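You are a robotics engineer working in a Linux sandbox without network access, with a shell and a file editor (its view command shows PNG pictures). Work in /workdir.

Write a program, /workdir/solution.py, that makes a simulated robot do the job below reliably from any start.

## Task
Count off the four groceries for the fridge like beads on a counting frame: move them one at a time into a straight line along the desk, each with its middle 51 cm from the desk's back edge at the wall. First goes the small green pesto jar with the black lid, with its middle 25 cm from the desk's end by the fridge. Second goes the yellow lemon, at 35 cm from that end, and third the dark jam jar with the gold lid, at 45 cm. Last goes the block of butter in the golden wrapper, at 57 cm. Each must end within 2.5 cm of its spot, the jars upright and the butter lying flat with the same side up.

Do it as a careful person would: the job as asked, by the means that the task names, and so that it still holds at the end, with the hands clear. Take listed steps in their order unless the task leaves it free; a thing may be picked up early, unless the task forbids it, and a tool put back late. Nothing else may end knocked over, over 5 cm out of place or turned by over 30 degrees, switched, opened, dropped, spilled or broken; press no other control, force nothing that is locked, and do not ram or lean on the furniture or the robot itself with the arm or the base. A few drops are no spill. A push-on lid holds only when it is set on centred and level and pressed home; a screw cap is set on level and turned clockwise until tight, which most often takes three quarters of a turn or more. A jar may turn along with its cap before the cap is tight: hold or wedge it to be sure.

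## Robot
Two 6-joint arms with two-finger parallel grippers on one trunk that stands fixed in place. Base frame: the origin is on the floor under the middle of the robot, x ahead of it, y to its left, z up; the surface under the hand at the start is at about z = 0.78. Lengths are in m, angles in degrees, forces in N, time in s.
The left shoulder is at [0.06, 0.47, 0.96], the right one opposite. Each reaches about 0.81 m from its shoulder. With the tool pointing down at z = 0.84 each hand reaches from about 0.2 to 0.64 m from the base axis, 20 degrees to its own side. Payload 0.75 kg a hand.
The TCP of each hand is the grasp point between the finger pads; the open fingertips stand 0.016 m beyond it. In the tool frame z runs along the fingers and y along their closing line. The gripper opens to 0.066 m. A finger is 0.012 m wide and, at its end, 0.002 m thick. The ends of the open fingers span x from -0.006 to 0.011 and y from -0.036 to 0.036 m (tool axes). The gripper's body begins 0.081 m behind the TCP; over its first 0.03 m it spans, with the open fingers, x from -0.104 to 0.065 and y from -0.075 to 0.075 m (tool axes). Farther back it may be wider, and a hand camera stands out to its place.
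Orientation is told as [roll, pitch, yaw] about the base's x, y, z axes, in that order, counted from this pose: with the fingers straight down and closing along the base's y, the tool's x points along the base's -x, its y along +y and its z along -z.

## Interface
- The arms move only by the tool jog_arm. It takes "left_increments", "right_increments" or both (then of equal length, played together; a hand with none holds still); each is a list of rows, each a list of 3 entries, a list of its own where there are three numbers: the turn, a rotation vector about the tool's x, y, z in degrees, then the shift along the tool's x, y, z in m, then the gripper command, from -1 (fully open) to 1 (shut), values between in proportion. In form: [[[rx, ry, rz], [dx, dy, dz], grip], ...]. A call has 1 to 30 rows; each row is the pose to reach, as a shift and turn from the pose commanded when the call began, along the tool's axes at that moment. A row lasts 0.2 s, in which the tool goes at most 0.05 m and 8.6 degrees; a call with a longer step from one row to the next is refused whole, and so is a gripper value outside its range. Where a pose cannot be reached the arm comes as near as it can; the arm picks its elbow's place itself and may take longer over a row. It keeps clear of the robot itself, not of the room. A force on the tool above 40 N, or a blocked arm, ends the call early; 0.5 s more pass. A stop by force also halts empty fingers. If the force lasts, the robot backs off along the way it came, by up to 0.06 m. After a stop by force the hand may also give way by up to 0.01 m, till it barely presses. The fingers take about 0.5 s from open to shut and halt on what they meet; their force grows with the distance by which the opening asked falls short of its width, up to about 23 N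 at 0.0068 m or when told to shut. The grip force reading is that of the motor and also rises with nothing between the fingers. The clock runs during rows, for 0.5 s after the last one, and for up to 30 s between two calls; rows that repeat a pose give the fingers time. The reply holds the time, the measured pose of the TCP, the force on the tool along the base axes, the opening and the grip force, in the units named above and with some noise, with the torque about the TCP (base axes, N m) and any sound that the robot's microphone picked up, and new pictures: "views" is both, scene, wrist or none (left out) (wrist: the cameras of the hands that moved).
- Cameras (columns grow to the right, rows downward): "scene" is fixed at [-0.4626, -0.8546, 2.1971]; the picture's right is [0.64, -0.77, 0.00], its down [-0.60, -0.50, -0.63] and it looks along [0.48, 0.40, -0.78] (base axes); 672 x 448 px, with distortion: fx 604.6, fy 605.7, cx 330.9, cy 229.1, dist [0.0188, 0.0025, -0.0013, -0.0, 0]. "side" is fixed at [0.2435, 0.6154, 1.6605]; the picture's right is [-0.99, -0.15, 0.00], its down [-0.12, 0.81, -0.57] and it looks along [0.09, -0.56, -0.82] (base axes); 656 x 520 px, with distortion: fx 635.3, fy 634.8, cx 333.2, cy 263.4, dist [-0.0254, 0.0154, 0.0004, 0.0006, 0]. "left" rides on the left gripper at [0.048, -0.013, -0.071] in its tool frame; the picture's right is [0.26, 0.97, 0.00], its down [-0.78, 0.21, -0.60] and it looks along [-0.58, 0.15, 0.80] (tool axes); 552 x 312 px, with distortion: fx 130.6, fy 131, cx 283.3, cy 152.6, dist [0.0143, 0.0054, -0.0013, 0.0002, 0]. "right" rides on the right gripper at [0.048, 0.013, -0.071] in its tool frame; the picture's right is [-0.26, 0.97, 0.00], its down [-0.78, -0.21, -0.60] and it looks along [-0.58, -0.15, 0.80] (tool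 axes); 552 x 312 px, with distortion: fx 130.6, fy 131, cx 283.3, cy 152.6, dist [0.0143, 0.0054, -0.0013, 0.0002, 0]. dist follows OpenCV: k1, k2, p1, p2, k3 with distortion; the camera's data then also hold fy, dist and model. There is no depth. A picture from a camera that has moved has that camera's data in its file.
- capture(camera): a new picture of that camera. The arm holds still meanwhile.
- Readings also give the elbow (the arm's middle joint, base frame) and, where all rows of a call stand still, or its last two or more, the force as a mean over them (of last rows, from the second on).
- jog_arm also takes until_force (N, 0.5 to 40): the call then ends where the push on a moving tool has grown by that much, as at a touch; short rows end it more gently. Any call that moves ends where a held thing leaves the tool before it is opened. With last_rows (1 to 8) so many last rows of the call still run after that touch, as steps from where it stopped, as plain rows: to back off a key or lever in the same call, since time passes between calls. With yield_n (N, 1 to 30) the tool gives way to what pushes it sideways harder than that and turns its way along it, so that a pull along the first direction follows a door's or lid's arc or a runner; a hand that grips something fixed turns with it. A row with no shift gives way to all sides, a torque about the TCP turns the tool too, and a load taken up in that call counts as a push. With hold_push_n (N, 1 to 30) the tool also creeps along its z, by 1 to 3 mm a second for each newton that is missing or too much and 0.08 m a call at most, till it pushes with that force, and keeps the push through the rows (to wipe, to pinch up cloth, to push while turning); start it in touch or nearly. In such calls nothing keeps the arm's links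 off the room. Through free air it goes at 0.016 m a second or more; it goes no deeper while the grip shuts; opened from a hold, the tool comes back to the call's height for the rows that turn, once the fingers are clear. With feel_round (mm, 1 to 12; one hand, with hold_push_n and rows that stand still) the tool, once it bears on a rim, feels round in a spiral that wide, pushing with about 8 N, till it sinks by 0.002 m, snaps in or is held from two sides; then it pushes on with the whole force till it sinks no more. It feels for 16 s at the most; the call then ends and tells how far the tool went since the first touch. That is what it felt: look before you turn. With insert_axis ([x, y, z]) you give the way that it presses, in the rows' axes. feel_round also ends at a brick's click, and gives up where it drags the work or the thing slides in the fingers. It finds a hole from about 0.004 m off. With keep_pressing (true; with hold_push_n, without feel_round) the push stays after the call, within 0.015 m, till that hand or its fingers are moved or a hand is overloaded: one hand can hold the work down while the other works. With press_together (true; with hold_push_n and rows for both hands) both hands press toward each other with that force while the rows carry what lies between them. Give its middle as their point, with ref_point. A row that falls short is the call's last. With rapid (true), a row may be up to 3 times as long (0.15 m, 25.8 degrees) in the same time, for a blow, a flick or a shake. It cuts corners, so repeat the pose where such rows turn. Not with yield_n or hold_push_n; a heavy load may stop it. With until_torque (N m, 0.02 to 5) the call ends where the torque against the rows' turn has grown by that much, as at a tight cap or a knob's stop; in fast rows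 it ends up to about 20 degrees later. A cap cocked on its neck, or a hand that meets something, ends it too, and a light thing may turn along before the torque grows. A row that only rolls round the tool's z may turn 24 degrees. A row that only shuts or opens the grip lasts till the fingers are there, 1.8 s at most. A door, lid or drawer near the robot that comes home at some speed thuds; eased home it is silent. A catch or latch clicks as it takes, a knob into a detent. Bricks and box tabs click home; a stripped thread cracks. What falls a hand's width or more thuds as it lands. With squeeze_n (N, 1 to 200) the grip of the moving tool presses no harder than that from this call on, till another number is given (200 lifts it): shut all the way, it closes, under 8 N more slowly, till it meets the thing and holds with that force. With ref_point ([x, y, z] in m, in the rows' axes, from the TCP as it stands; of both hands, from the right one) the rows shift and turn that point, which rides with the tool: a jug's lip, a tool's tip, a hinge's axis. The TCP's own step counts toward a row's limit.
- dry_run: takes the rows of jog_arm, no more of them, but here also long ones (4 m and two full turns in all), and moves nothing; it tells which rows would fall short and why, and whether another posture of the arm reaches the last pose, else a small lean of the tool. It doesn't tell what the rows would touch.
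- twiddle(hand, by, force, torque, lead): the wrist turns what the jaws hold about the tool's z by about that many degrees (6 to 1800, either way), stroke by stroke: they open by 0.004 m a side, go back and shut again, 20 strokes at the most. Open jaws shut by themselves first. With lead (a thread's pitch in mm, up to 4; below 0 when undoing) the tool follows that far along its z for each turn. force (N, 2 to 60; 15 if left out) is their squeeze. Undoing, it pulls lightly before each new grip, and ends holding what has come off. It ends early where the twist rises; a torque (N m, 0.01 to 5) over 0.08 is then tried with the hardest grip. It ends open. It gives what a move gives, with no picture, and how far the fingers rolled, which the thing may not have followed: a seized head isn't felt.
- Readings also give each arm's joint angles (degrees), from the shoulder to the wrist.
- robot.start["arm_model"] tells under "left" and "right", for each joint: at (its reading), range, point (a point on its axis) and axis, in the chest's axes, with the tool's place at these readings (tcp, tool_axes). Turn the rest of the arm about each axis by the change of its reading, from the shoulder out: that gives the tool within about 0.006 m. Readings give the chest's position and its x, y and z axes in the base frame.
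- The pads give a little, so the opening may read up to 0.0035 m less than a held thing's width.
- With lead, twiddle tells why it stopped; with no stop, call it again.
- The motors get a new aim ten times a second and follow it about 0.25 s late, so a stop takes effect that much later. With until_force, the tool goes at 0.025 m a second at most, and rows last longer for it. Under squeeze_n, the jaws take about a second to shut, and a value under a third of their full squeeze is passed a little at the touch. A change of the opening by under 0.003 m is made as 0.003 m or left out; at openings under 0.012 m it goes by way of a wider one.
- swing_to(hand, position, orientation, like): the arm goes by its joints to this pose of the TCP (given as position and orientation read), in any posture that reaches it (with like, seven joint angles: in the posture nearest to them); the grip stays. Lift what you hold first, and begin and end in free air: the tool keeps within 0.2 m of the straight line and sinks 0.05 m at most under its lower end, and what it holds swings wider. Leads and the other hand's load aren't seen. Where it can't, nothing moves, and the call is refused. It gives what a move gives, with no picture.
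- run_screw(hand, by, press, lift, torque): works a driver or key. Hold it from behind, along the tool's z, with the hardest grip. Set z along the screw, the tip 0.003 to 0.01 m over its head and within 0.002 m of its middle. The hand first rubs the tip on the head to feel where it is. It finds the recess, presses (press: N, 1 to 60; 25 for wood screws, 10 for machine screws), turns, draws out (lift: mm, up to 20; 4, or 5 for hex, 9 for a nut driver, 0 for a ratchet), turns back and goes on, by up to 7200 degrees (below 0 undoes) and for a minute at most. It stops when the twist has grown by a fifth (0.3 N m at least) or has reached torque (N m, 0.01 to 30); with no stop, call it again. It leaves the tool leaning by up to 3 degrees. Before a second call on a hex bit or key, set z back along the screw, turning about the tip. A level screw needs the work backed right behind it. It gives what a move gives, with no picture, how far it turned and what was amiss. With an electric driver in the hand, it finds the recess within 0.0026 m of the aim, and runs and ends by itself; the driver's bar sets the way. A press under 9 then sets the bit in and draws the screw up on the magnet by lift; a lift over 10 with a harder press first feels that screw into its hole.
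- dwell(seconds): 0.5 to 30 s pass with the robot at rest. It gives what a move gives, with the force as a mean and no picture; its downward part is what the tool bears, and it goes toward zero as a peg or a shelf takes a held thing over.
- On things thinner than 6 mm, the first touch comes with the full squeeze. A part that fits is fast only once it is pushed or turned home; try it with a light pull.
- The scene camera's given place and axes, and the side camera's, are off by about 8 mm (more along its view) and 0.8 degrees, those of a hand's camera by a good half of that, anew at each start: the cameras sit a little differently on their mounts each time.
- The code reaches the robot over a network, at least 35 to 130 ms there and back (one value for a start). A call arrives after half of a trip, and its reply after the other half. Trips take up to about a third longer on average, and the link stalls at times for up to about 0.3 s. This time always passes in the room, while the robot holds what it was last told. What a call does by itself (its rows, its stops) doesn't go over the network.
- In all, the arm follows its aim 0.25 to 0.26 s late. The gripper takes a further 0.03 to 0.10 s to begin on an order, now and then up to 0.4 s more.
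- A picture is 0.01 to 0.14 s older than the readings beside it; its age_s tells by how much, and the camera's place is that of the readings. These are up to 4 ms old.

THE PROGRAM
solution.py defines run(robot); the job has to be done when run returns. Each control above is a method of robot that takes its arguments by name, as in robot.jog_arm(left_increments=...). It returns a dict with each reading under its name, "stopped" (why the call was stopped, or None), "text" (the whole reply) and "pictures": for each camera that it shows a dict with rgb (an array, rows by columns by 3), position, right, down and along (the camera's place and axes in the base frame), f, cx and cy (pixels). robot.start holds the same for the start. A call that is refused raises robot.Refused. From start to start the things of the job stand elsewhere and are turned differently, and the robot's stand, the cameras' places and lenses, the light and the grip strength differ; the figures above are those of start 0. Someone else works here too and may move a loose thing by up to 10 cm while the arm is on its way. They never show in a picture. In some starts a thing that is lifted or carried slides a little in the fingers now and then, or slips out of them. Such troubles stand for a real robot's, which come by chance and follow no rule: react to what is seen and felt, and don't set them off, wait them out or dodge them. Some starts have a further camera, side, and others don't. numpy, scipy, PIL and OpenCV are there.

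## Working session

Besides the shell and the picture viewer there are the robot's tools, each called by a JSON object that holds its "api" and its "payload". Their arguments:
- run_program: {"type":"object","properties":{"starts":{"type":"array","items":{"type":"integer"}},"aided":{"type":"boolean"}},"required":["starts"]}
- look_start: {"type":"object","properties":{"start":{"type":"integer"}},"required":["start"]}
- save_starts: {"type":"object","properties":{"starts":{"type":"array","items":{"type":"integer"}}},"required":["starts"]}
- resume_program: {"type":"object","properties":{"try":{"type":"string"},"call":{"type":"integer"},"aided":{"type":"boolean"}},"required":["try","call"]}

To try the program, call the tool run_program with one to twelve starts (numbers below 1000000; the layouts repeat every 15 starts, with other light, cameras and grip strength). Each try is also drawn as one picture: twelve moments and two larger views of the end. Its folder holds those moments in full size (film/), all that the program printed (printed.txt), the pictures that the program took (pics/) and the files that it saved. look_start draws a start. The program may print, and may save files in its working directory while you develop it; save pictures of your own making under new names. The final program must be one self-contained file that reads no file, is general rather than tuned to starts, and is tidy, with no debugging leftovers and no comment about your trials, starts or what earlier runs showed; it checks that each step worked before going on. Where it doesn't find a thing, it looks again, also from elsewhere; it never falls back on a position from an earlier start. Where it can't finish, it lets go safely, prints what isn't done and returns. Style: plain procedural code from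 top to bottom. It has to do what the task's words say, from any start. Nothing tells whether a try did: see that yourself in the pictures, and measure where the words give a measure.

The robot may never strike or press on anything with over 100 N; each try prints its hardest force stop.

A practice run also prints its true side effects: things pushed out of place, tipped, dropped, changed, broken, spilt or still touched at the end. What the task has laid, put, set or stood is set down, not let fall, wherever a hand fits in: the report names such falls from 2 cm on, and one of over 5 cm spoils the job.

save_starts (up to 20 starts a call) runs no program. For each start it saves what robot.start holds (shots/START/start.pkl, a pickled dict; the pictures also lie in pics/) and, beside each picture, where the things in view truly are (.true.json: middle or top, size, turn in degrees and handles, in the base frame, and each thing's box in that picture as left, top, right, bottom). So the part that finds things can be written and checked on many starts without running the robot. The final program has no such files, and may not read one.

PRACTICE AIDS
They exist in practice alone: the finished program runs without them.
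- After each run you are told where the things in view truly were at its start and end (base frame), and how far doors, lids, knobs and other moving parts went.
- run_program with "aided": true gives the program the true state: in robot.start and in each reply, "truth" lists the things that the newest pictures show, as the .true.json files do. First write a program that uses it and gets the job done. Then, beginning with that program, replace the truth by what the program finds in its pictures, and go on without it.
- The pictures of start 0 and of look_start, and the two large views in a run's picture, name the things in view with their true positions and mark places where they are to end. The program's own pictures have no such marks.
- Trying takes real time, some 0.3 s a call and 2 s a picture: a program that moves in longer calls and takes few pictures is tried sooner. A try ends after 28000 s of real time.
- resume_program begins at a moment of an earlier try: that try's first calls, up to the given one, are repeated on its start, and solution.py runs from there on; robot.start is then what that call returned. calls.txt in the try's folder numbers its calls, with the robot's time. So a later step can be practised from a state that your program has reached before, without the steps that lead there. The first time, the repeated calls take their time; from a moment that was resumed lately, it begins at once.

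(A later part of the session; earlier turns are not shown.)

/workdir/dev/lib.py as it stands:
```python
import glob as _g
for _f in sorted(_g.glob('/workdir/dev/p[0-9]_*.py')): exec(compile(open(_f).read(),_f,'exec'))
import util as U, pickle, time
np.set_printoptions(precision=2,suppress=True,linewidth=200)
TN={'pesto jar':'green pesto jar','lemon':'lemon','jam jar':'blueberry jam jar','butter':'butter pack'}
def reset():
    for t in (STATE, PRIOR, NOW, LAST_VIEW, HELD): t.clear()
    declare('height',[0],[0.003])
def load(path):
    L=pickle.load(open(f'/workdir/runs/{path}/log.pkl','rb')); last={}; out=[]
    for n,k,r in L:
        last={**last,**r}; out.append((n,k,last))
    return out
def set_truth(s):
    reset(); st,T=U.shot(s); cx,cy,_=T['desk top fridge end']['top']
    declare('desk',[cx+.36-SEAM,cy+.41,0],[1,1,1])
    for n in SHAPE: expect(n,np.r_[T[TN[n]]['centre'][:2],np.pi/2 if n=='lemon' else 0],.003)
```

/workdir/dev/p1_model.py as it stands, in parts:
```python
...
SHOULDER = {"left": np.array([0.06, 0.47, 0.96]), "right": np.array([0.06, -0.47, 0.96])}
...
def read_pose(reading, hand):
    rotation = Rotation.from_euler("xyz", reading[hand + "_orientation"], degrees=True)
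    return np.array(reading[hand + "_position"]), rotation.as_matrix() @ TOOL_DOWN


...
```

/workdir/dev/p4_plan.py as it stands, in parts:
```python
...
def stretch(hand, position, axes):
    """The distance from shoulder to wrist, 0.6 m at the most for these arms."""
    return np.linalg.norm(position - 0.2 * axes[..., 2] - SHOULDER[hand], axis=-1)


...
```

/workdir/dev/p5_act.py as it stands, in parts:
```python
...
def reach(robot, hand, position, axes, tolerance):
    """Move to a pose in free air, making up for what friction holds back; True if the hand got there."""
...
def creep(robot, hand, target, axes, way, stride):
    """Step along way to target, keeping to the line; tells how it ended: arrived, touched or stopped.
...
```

```bash
cd /workdir; cat > dev/lg.sh <<'E'
#!/bin/sh
# lg.sh run pattern count [occurrence]
sed -e 's/  */ /g' -e 's/\[ /[/g' -e 's/ \]/]/g' -e 's/ w 6[56]\.. f 0\..//' -e 's/ rot / r/' -e 's/ t[0-9]* \([lr]\) n[0-9]*/\1/' -e 's/hand out of reach.*(row [0-9]*: /OOR:/' /workdir/runs/$1/printed.txt | awk -v p="$2" -v k="${4:-1}" '$0~p{c++} c>=k' | grep -v '^== creep.*arrived' | head -n $3 | cut -c1-${W:-170}
E
chmod +x dev/lg.sh; W=130 dev/lg.sh 007_start4 'PLAN butter' 42; echo; W=200 dev/lg.sh 007_start0 'PLAN jam' 42
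```

```text
PLAN butter ('right', array([0.5, 0. , -10.]), array([392.2, -243.5]), 30)
 [288]r cmd [13.6 288.6 -83.] got [13.5 284. -78.9] at [252.2 -409.3 961.] r21.6 F [0.1 -1.5 8.7] 
 [289]r cmd [0.1 4.6 -68.4] got [1.5 4. -69.3] at [253.7 -405.3 891.7] r0.4 F [1.7 -1.7 9.6] 
 LOOK ['right'] ['but'] [-5.5 -4. 6.6][-0.9 4.5 0.3] pes[395.5 77.7]e[1. 4.] lem[396.4 -21.2 47.4]e[1. 4.] jam[394.6 -124.5]e[1. 2
 [291]r cmd [12.1 -5.2 -33.6] got [13. -3.5 -33.5] at [266.7 -408.8 858.2] r0.8 F [0.7 2.1 9.9] 
 LOOK ['right'] ['but'] [-4.9 -4. 3.8][-0.8 4.2 0.2] pes[395.5 77.7]e[1. 4.] lem[396.4 -21.2 47.4]e[1. 4.] jam[394.6 -124.5]e[1. 2
 [293]r cmd [-0.7 -1.1 -14.3] got [0.5 -1.6 -14.] at [267.2 -410.4 844.2] r0.7 F [2.6 -0.6 8.1] 
 LOOK ['right'] [] [-4.8 -3.8 3.6][-0.9 4.2 0.2] pes[395.5 77.7]e[1. 4.] lem[396.4 -21.2 47.4]e[1. 4.] jam[394.6 -124.5]e[1. 2.] b
== line_up ['right', 'butter'] False
 [295]r cmd [-1.8 0. 9.8] got [-5.7 -1.5 4.1] at [261.5 -411.9 848.3] r0.0 F [7.5 1.6 -9.8] 
 [296]r cmd [1.6 1.1 10.4] got [-1.2 0.1 8.7] at [260.3 -411.8 857.] r1.1 F [3.2 -0.5 -11.8] 
 [297]r cmd [1.4 1.1 10.4] got [0.6 0.8 9.3] at [260.9 -411. 866.3] r0.4 F [0.7 0.8 -13.5] 
 [298]r cmd [0.4 0.5 7.3] got [0.7 0.3 7.2] at [261.6 -410.7 873.5] r0.1 F [0.4 -1.7 -12.7] 
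 [299]r cmd [-2.9 0.5 18.6] got [-3.1 0.5 18.3] at [258.5 -410.2 891.8] r0.1 F [1.2 0.1 -12.3] 
 [301]r cmd [-0. 0. 64.7] got [-0.8 0.2 64.] at [257.7 -410. 955.8] r0.0 F [2.9 -0.1 -10.7] 
 [302]r cmd [-13.2 -286.3 90.7] got [-12.5 -282.8 90.9] at [245.2 -692.8 1046.7] r22.7 F [-5.7 10.6 -8.7] 
 LOOK ['right', 'scene', 'side'] ['jam', 'lem', 'but', 'pes'] [-5.9 -3.5 4.5][-0.6 4.3 0.6] pes[395.7 77.6]e[1. 4.] lem[396.4 -21.
PLAN butter ('right', array([0.3, 0. , -10.]), array([392.2, -243.5]), 30)
 [305]r cmd [14.3 282.2 -91.2] got [15.7 278.4 -86.6] at [260.9 -414.4 960.1] r22.0 F [0.7 -1.3 7.6] 
 [306]r cmd [-1.4 3.8 -68.9] got [-3.6 4. -69.2] at [257.3 -410.4 890.9] r0.7 F [0.8 -1.1 8.3] 
 LOOK ['right'] ['but'] [-5.9 -3.5 4.9][-0.7 4.4 0.5] pes[395.7 77.6]e[1. 4.] lem[396.4 -21.2 47.2]e[1. 4.] jam[394.6 -124.6]e[1. 
 [308]r cmd [8. 0.2 -32.6] got [9.2 0.7 -32.1] at [266.5 -409.7 858.8] r0.3 F [1.7 1.9 9.3] 
 LOOK ['right'] ['but'] [-4.6 -3.4 0.4][-0.7 4. 0.6] pes[395.7 77.6]e[1. 4.] lem[396.4 -21.2 47.2]e[1. 4.] jam[394.6 -124.6]e[1. 1
 [310]r cmd [-2. -0.6 -12.9] got [-1.2 -0.7 -13.7] at [265.3 -410.4 845.1] r0.5 F [1.3 3.4 10.1] 
 LOOK ['right'] ['but'] [-3.7 -3.5 -0.8][-0.8 3.8 0.6] pes[395.7 77.6]e[1. 4.] lem[396.4 -21.2 47.2]e[1. 4.] jam[394.6 -124.6]e[1.
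 [312]r cmd [-0.7 0.5 -4.5] got [-0.3 0. -4.3] at [265. -410.4 840.8] r0.0 F [2.6 0.1 8.8] 
 LOOK ['right'] ['but'] [-3.1 -3.6 -1.][-0.9 3.8 0.6] pes[395.7 77.6]e[1. 4.] lem[396.4 -21.2 47.2]e[1. 4.] jam[394.6 -124.6]e[1. 
== line_up ['right', 'butter'] True
 [314]r cmd [0.2 0.5 -3.] got [0.1 0.4 -3.8] at [265.1 -410. 837.] r0.0 F [1.9 -1. 9.2] 
 [315]r cmd [0.5 0.2 -3.] got [0.9 0.5 -2.] at [266. -409.5 835.] r0.1 F [2.2 -1.6 8.7] 
 [316]r cmd [0.2 -0.1 -3.] got [-0.5 -0.4 -3.8] at [265.5 -409.9 831.2] r0.0 F [1.7 0.7 8.3] 
 [317]r cmd [1. 0.1 -2.9] got [0.8 0.2 -3.] at [266.3 -409.7 828.2] r0.1 F [1.2 -0.3 8.5] 
 [318]r cmd [0.8 0. -2.9] got [0.5 0.1 -3.3] at [266.8 -409.6 824.9] r0.1 F [-0.8 0.9 8.9] 
 [319]r cmd [0.8 -0.1 -2.9] got [1.7 0. -2.2] at [268.5 -409.6 822.7] r0.4 F [1.6 3.7 8.9] 
 [320]r cmd [-0.1 -0.1 -3.1] got [-1.9 -0.7 -4.2] at [266.6 -410.3 818.5] r0.7 F [-2.5 -0.1 6.8] 
 [321]r cmd [1.7 0.4 -2.7] got [2.1 0.3 -1.9] at [268.7 -410. 816.6] r0.5 F [-2.2 1.5 7.3] 
 [322]r cmd [0.5 0.2 -3.] got [0.2 0.2 -3.7] at [268.9 -409.8 812.9] r0.0 F [-2.4 0.8 8.1] 
 [323]r cmd [0.8 0.1 -2.9] got [1.9 0.1 -3.] at [270.8 -409.7 809.9] r0.2 F [-1.1 -1. 7.1] 
 [324]r cmd [-0.3 0. -1.8] got [0.6 0.4 -1.4] at [271.4 -409.3 808.5] r0.3 F [2.1 0.3 8.] 
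 [325]r cmd [0. 0. 0.] got [-0.4 0. -0.3] at [271. -409.3 808.2] r0.0 F [1. 0.2 5.5] w 51.8 f 28.0 heard: crack T[268. -418. 800.]
== take ['right', 'butter'] False
 [326]r cmd [0. 0. 0.] got [0. 0. 0.] at [271. -409.3 808.2] r0.0 F [0.5 0.8 5.1] w 51.8 f 27.9 T[268. -418. 800.] tilt 0

PLAN jam jar ('right', array([45., 0., -40.]), array([386.3, -76.2]), 0)
 [126]r cmd [313.7 594.4 -81.8] got [314.8 587. -88.7] at [553.4 -111.1 952.2] r74.1 F [-16.9 -11.1 -1.7] 
 LOOK ['right'] ['jam'] [-4.6 2.5 -3.7][-2.3 -0.3 0.3] pes[384.9 121.5]e[-2. 1.] lem[386.9 27.7 -110.]e[-2. 2.] jam[594.4 -62.7]e[-1. 0.] but[289. -402.1 0.5]e[-3. 1.]
 [128]r cmd [19.8 20.1 -21.8] got [19. 21.4 -22.6] at [572.4 -89.7 929.6] r2.4 F [-15.5 -11.5 0.5] 
 LOOK ['right'] ['jam'] [-5.1 3. -4.1][-2.2 -0.3 0.5] pes[384.9 121.5]e[-2. 1.] lem[386.9 27.7 -110.]e[-2. 2.] jam[594.2 -63.2]e[-1. -0.] but[289. -402.1 0.5]e[-3. 1.]
 [130]r cmd [8.5 5.2 -11.3] got [8.8 5.4 -12.1] at [581.2 -84.3 917.5] r0.7 F [-17.1 -11.4 1.] 
 LOOK ['right'] ['jam'] [-5.2 3.2 -3.8][-2.2 -0.4 0.2] pes[384.9 121.5]e[-2. 1.] lem[386.9 27.7 -110.]e[-2. 2.] jam[594.2 -62.9]e[-1. 0.] but[289. -402.1 0.5]e[-3. 1.]
 [132]r cmd [3. 2.9 -4.8] got [3.6 2.9 -3.6] at [584.8 -81.4 913.9] r0.0 F [-18.2 -12.9 0.8] 
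 LOOK ['right'] ['jam'] [-5.3 3.5 -3.8][-2.2 -0.4 0.2] pes[384.9 121.5]e[-2. 1.] lem[386.9 27.7 -110.]e[-2. 2.] jam[594.2 -63.]e[-1. -0.] but[289. -402.1 0.5]e[-3. 1.]
== line_up ['right', 'jam jar'] True
 [134]r cmd [0.9 1. -2.8] got [0. 0.4 -2.9] at [584.8 -81. 911.] r0.0 F [-16.2 -11.2 1.7] 
 [135]r cmd [1.6 1.5 -2.1] got [2.3 1.6 -2.1] at [587.1 -79.4 908.9] r0.1 F [-16.3 -10.5 1.5] 
 [136]r cmd [1.1 1.4 -2.4] got [1.1 0.9 -2.5] at [588.2 -78.5 906.4] r0.1 F [-17.7 -12. 2.2] 
 [137]r cmd [1.2 1.7 -2.2] got [1.4 2.1 -3.1] at [589.6 -76.4 903.3] r0.1 F [-17.3 -12.6 0.9] 
 [138]r cmd [1.5 1.5 -2.2] got [1.3 1.2 -1.6] at [590.9 -75.2 901.7] r0.1 F [-16.7 -12.1 0.8] 
 [139]r cmd [1.3 1.4 -2.3] got [2.4 1.7 -0.9] at [593.3 -73.5 900.8] r0.2 F [-18.7 -12.9 0.6] 
 [140]r cmd [0.5 1. -3.] got [-0.4 1.3 -4.4] at [592.9 -72.2 896.4] r0.2 F [-18.1 -13.5 1.] 
 [141]r cmd [2. 1.3 -2.] got [1. 2.8 -1.5] at [593.9 -69.4 894.9] r0.4 F [-9.4 -6.3 2.1] 
 [142]r cmd [2.2 0.3 -2.5] got [1.8 0.6 -2.9] at [595.7 -68.8 892.] r0.3 F [-18.8 -11.5 1.9] 
 [143]r cmd [2. 0.9 -2.2] got [3.1 -0.1 -2.1] at [598.8 -68.9 889.9] r0.3 F [-18.5 -12.4 1.] 
 [144]r cmd [0. 0. 0.] got [0.5 1.3 0.3] at [599.3 -67.6 890.2] r0.0 F [-3. -2.2 4.3] w 59.2 f 23.4 T[596. -63. 832.] tilt 1
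== take ['right', 'jam jar'] True
PATH 19 0.03
 [145]r cmd [-0.9 -0.3 12.] got [-1.6 -1.2 0.1] at [597.7 -68.8 890.3] r0.8 F [-11.6 -6.8 -3.] w 59.2 f 22.7 T[595. -64. 832.] tilt 1
 [146]r cmd [0.2 0.5 12.] got [-1.4 -0.4 0.5] at [596.3 -69.2 890.8] r0.9 F [12.4 8.6 -2.9] w 59.2 f 22.6 T[593. -64. 832.] tilt 1
 [147]r cmd [1.2 0.8 12.] got [0.5 -0.4 0.2] at [596.8 -69.6 891.] r1.3 F [17.2 10.9 -6.7] w 59.2 f 22.5 T[594. -65. 832.] tilt 1
 [148]r cmd [0.8 1.1 12.] got [0.6 -0.1 0.2] at [597.4 -69.7 891.2] r1.3 F [28.2 18.4 -10.5] w 59.2 f 22.8 T[594. -65. 832.] tilt 1
 [149]r cmd [0.4 1.2 12.] got [-0.3 0.4 -0.5] at [597.1 -69.3 890.7] r1.1 F [12.7 8.9 1.8] w 59.2 f 23.2 stopped in row 2 (right hand): the force on the tool passed its limit at 40 N (the readings are
== creep ['right'] stopped
== carry ['right', 'jam jar'] False
 [150]r cmd [0. 0. 0.] got [0.3 -0.2 0.] at [597.4 -69.5 890.7] r0.0 F [11.3 6.6 1.6] w 59.2 f 22.5 T[594. -65. 832.] tilt 1
 [151]r cmd [-0. -0.1 -3.] got [1.2 1.1 -0.5] at [598.6 -68.4 890.2] r0.9 F [16.7 12. 5.5] w 59.2 f 22.7 T[595. -64. 832.] tilt 1
 [152]r cmd [-0.9 -0.8 -3.] got [-0.1 -0.4 -0.1] at [598.5 -68.8 890.1] r0.3 F [17.2 10.8 5.3] w 59.2 f 22.9 T[595. -64. 832.] tilt 1
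 [153]r cmd [-0.8 -0.5 -3.] got [-0.7 -0.7 0.2] at [597.8 -69.5 890.3] r0.7 F [-1.1 -0.8 0.8] w 59.2 f 23.0 T[594. -64. 832.] tilt 1
 [154]r cmd [-0.3 -0.1 -3.] got [-0.7 -0.1 -0.1] at [597.1 -69.6 890.2] r0.4 F [-7.7 -4.9 1.5] w 59.2 f 22.9 T[594. -64. 832.] tilt 1
 [155]r cmd [0.2 0. -3.] got [-0.1 -0.6 0.3] at [597. -70.2 890.5] r0.2 F [-13.5 -7.4 2.3] w 59.2 f 23.4 T[594. -65. 832.] tilt 1
 [156]r cmd [0.2 0.4 -3.] got [0.5 0.3 -0.1] at [597.5 -69.9 890.4] r0.2 F [-5.1 -2.8 8.4] w 59.2 f 22.7 T[595. -65. 832.] tilt 1
== creep ['right'] touched
== set_down ['right', 'jam jar'] True
 [157]r cmd [0. 0. 0.] got [-1. -0.5 -6.7] at [596.5 -70.4 883.7] r0.0 F [-10.4 -6.7 2.1] 
 [158]r cmd [-4.4 -4.5 7.7] got [-4. -3.2 -4.1] at [592.5 -73.6 879.6] r0.0 F [21.4 13.2 1.1] 
 [159]r cmd [-1.7 -2.3 10.6] got [-3.5 -2.7 1.1] at [589. -76.3 880.7] r0.7 F [22.1 15.4 -1.7] 
```

```bash
cd /workdir/dev; cat > fr2.py <<'E'
from lib import *
import sys,glob,os
for path in sorted(sum([glob.glob('../runs/'+a+'*') for a in sys.argv[1:]],[])):
    L=load(os.path.basename(path)); rows={}
    for i,(n,k,r) in enumerate(L):
        if n!='jog_arm': continue
        h='left' if 'left_increments' in k else 'right'; w=r[h+'_grip_width']; F=np.array(r[h+'_wrist_force']); p,R=read_pose(r,h)
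        e=r[h+'_joint angles'][3]; rad=(p-SHOULDER[h])[:2]; rad/=np.linalg.norm(rad)
        key=(h[0],'empty' if w>.064 else 'w%d'%(round(w*1e3/4)*4))
        rows.setdefault(key,[]).append((np.linalg.norm(F),stretch(h,p,R),F[:2]@rad,F[2],bool(r['stopped'])))
    print(os.path.basename(path))
    for key,a in sorted(rows.items()):
        a=np.array(a); s=np.sin(2*np.arccos(np.minimum(a[:,1]/.606,.999))); j=a[:,0].argmax()
        print('   ',key,len(a),'maxF %.0f at stretch %.3f'%(a[j,0],a[j,1]),'radial*sin max %.1f min %.1f'%((a[:,2]*s).max(),(a[:,2]*s).min()),'stops',int(a[:,4].sum()))
E
python fr2.py 006 007; python -c "
from lib import *
L=load('007_start0'); print(L[149][2]['stopped'])
for i in range(143,152): print(L[i][2]['right_joint angles'])"; W=200 ./lg.sh 007_start1 'PLAN lemon' 22
```

```text
006_start3
    ('l', 'empty') 18 maxF 24 at stretch 0.538 radial*sin max 18.2 min -16.9 stops 0
    ('l', 'w48') 17 maxF 24 at stretch 0.519 radial*sin max 21.6 min -16.5 stops 0
    ('r', 'empty') 111 maxF 27 at stretch 0.538 radial*sin max 22.0 min -21.6 stops 0
    ('r', 'w32') 1 maxF 3 at stretch 0.363 radial*sin max -2.5 min -2.5 stops 1
    ('r', 'w52') 27 maxF 29 at stretch 0.535 radial*sin max 23.9 min -22.0 stops 0
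    ('r', 'w60') 37 maxF 31 at stretch 0.525 radial*sin max 26.8 min -17.3 stops 0
007_start0
    ('l', 'empty') 23 maxF 23 at stretch 0.540 radial*sin max 17.4 min -16.5 stops 0
    ('l', 'w48') 20 maxF 22 at stretch 0.494 radial*sin max 19.4 min -3.6 stops 0
    ('r', 'empty') 219 maxF 29 at stretch 0.546 radial*sin max 22.8 min -19.2 stops 0
    ('r', 'w52') 23 maxF 24 at stretch 0.549 radial*sin max 14.4 min -19.3 stops 0
    ('r', 'w60') 123 maxF 38 at stretch 0.547 radial*sin max 27.9 min -20.2 stops 8
007_start1
    ('l', 'empty') 23 maxF 24 at stretch 0.539 radial*sin max 17.8 min -18.0 stops 0
    ('l', 'w48') 23 maxF 22 at stretch 0.478 radial*sin max 21.1 min -11.4 stops 0
    ('r', 'empty') 259 maxF 18 at stretch 0.533 radial*sin max 10.1 min -15.3 stops 0
007_start11
    ('l', 'empty') 3 maxF 23 at stretch 0.537 radial*sin max 17.5 min -16.7 stops 0
    ('r', 'empty') 103 maxF 27 at stretch 0.548 radial*sin max 20.6 min -16.2 stops 0
    ('r', 'w48') 25 maxF 25 at stretch 0.562 radial*sin max 19.4 min -18.2 stops 0
    ('r', 'w52') 26 maxF 24 at stretch 0.554 radial*sin max 10.0 min -17.6 stops 0
    ('r', 'w60') 49 maxF 29 at stretch 0.542 radial*sin max 23.1 min -19.0 stops 0
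007_start4
    ('l', 'empty') 24 maxF 23 at stretch 0.540 radial*sin max 19.1 min -18.6 stops 0
    ('l', 'w48') 22 maxF 28 at stretch 0.543 radial*sin max 22.5 min -12.9 stops 0
    ('r', 'empty') 235 maxF 23 at stretch 0.527 radial*sin max 19.1 min -18.4 stops 0
    ('r', 'w52') 23 maxF 24 at stretch 0.531 radial*sin max 8.4 min -20.3 stops 0
    ('r', 'w60') 19 maxF 23 at stretch 0.499 radial*sin max 18.4 min -20.4 stops 0
stopped in row 2 (right hand): the force on the tool passed its limit at 40 N (the readings are from after the stop); the commanded pose is now the measured one
[34.5, 45.4, 0.0, 61.6, 13.7, 33.1, -18.1]
[34.6, 45.6, 0.0, 61.3, 13.5, 33.0, -17.7]
[34.3, 45.6, 0.0, 60.9, 14.3, 34.7, -18.8]
[34.2, 45.6, 0.0, 60.6, 14.9, 35.5, -19.1]
[34.3, 45.5, 0.0, 60.7, 14.4, 35.3, -18.4]
[34.3, 45.5, 0.0, 60.8, 14.4, 35.0, -18.6]
[34.3, 45.5, 0.0, 61.0, 14.6, 34.8, -19.1]
[34.3, 45.5, 0.0, 61.0, 14.6, 34.7, -19.3]
[34.2, 45.4, 0.0, 61.8, 15.7, 33.0, -20.4]
PLAN lemon ('right', array([92.1, -10. , -25.]), array([388.5, 74.]), 0)
 [69]r cmd [-36.8 509. -86.3] got [-36.1 501.9 -93.1] at [203.4 -196. 953.2] r116.1 F [-3.9 -9.7 -0.3] 
 [70]r cmd [-0.7 7.1 -58.2] got [1.8 12.1 -53.4] at [205.2 -183.9 899.8] r1.4 F [0.7 -0.1 6.9] 
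 LOOK ['right'] ['lem'] [-7.5 3.3 3.][-0.2 -3. 1.9] pes[392.1 174.]e[-2. 2.] lem[218.6 -150.8 87.3]e[-2. 0.] jam[515. -221.6]e[-3. -2.] but[326.8 -262.9 0.3]e[-5. -1.]
 [72]r cmd [7.6 1.6 -27.8] got [5.8 2.3 -27.6] at [211. -181.6 872.2] r7.7 F [1.4 0.9 7.3] 
 LOOK ['right'] ['lem', 'pes'] [-8.4 3.8 1.6][-0.1 -2.9 3.1] pes[393. 174.2]e[-1. 2.] lem[217.6 -151. 88.5]e[-3. 0.] jam[515. -221.6]e[-3. -2.] but[326.8 -262.9 0.3]e[-5. -1.]
 [74]r cmd [4.4 3.7 -10.1] got [3.6 1.2 -12.2] at [214.6 -180.4 860.] r0.0 F [-3.3 -3.6 5.2] 
 LOOK ['right'] ['lem', 'pes'] [-8.7 3.9 1.4][-0.1 -2.9 3.1] pes[392.9 173.8]e[-1. 2.] lem[217.4 -150.7 88.7]e[-4. 0.] jam[515. -221.6]e[-3. -2.] but[326.8 -262.9 0.3]e[-5. -1.]
 [76]r cmd [1.9 4.8 -2.5] got [1.7 2.5 -4.6] at [216.3 -177.9 855.4] r0.0 F [-4.8 -8.6 4.1] 
 LOOK ['right'] ['lem', 'pes'] [-8.6 4.1 0.6][-0. -2.9 3.3] pes[392.5 175.]e[-2. 3.] lem[217. -150.9 88.2]e[-4. 0.] jam[515. -221.6]e[-3. -2.] but[326.8 -262.9 0.3]e[-5. -1.]
== line_up ['right', 'lemon'] True
 [78]r cmd [0.5 3.2 -1.8] got [0.3 3.6 -1.9] at [216.6 -174.3 853.5] r0.0 F [-4.8 -8.9 2.5] 
 [79]r cmd [0.6 1.6 -2.5] got [0.7 1.1 -2.2] at [217.3 -173.2 851.3] r0.1 F [-4.2 -9.6 4.4] 
 [80]r cmd [0.4 1.6 -2.5] got [0.5 1.8 -2.4] at [217.8 -171.4 848.9] r0.1 F [-4.1 -8.7 4.9] 
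 [81]r cmd [0.5 1.2 -2.7] got [0.6 1.5 -2.9] at [218.4 -169.9 846.] r0.2 F [-4.1 -7.4 3.2] 
 [82]r cmd [0.4 1.1 -2.8] got [1. 1.6 -2.2] at [219.4 -168.3 843.8] r0.1 F [-4.1 -7.7 4.8] 
 [83]r cmd [0.1 0.8 -3.] got [0.6 1.1 -1.5] at [220. -167.2 842.3] r0.1 F [-2.4 -9.5 7.1] 
 [84]r cmd [-0.1 0.6 -3.1] got [-0.3 1.5 -0.7] at [219.7 -165.7 841.6] r0.3 F [-2.8 -9.3 10.7] 
== creep ['right'] touched
== take ['right', 'lemon'] False
 [85]r cmd [-1.6 -4.2 8.9] got [-0.2 -3.4 0.9] at [219.5 -169.1 842.5] r0.0 F [4.4 5.2 -8.3] 
 [86]r cmd [-1.7 -2.5 9.7] got [-2.9 -2.1 8.7] at [216.6 -171.2 851.2] r1.5 F [4.2 11.3 -7.2] 
```

```bash
cd /workdir/dev; python rp.py 007_start4 290 292 294 313
```

```text
stopped (291, 'jog_arm')
[('desk', 0, 25, np.int64(25), np.float64(0.73), np.float64(0.01), True), ('butter', None, 56, np.int64(60), 1.0, np.float64(0.19), True)]
stopped (293, 'jog_arm')
[('desk', 0, 23, np.int64(23), np.float64(0.75), np.float64(-0.0), True), ('butter', None, 48, np.int64(60), 1.0, np.float64(0.16), True)]
stopped (295, 'jog_arm')
[('desk', 0, 23, np.int64(23), np.float64(0.75), np.float64(-0.02), True)]
stopped (314, 'jog_arm')
[('desk', 0, 24, np.int64(24), np.float64(0.75), np.float64(-0.01), True), ('butter', None, 45, np.int64(53), 1.0, np.float64(-0.18), True)]
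```

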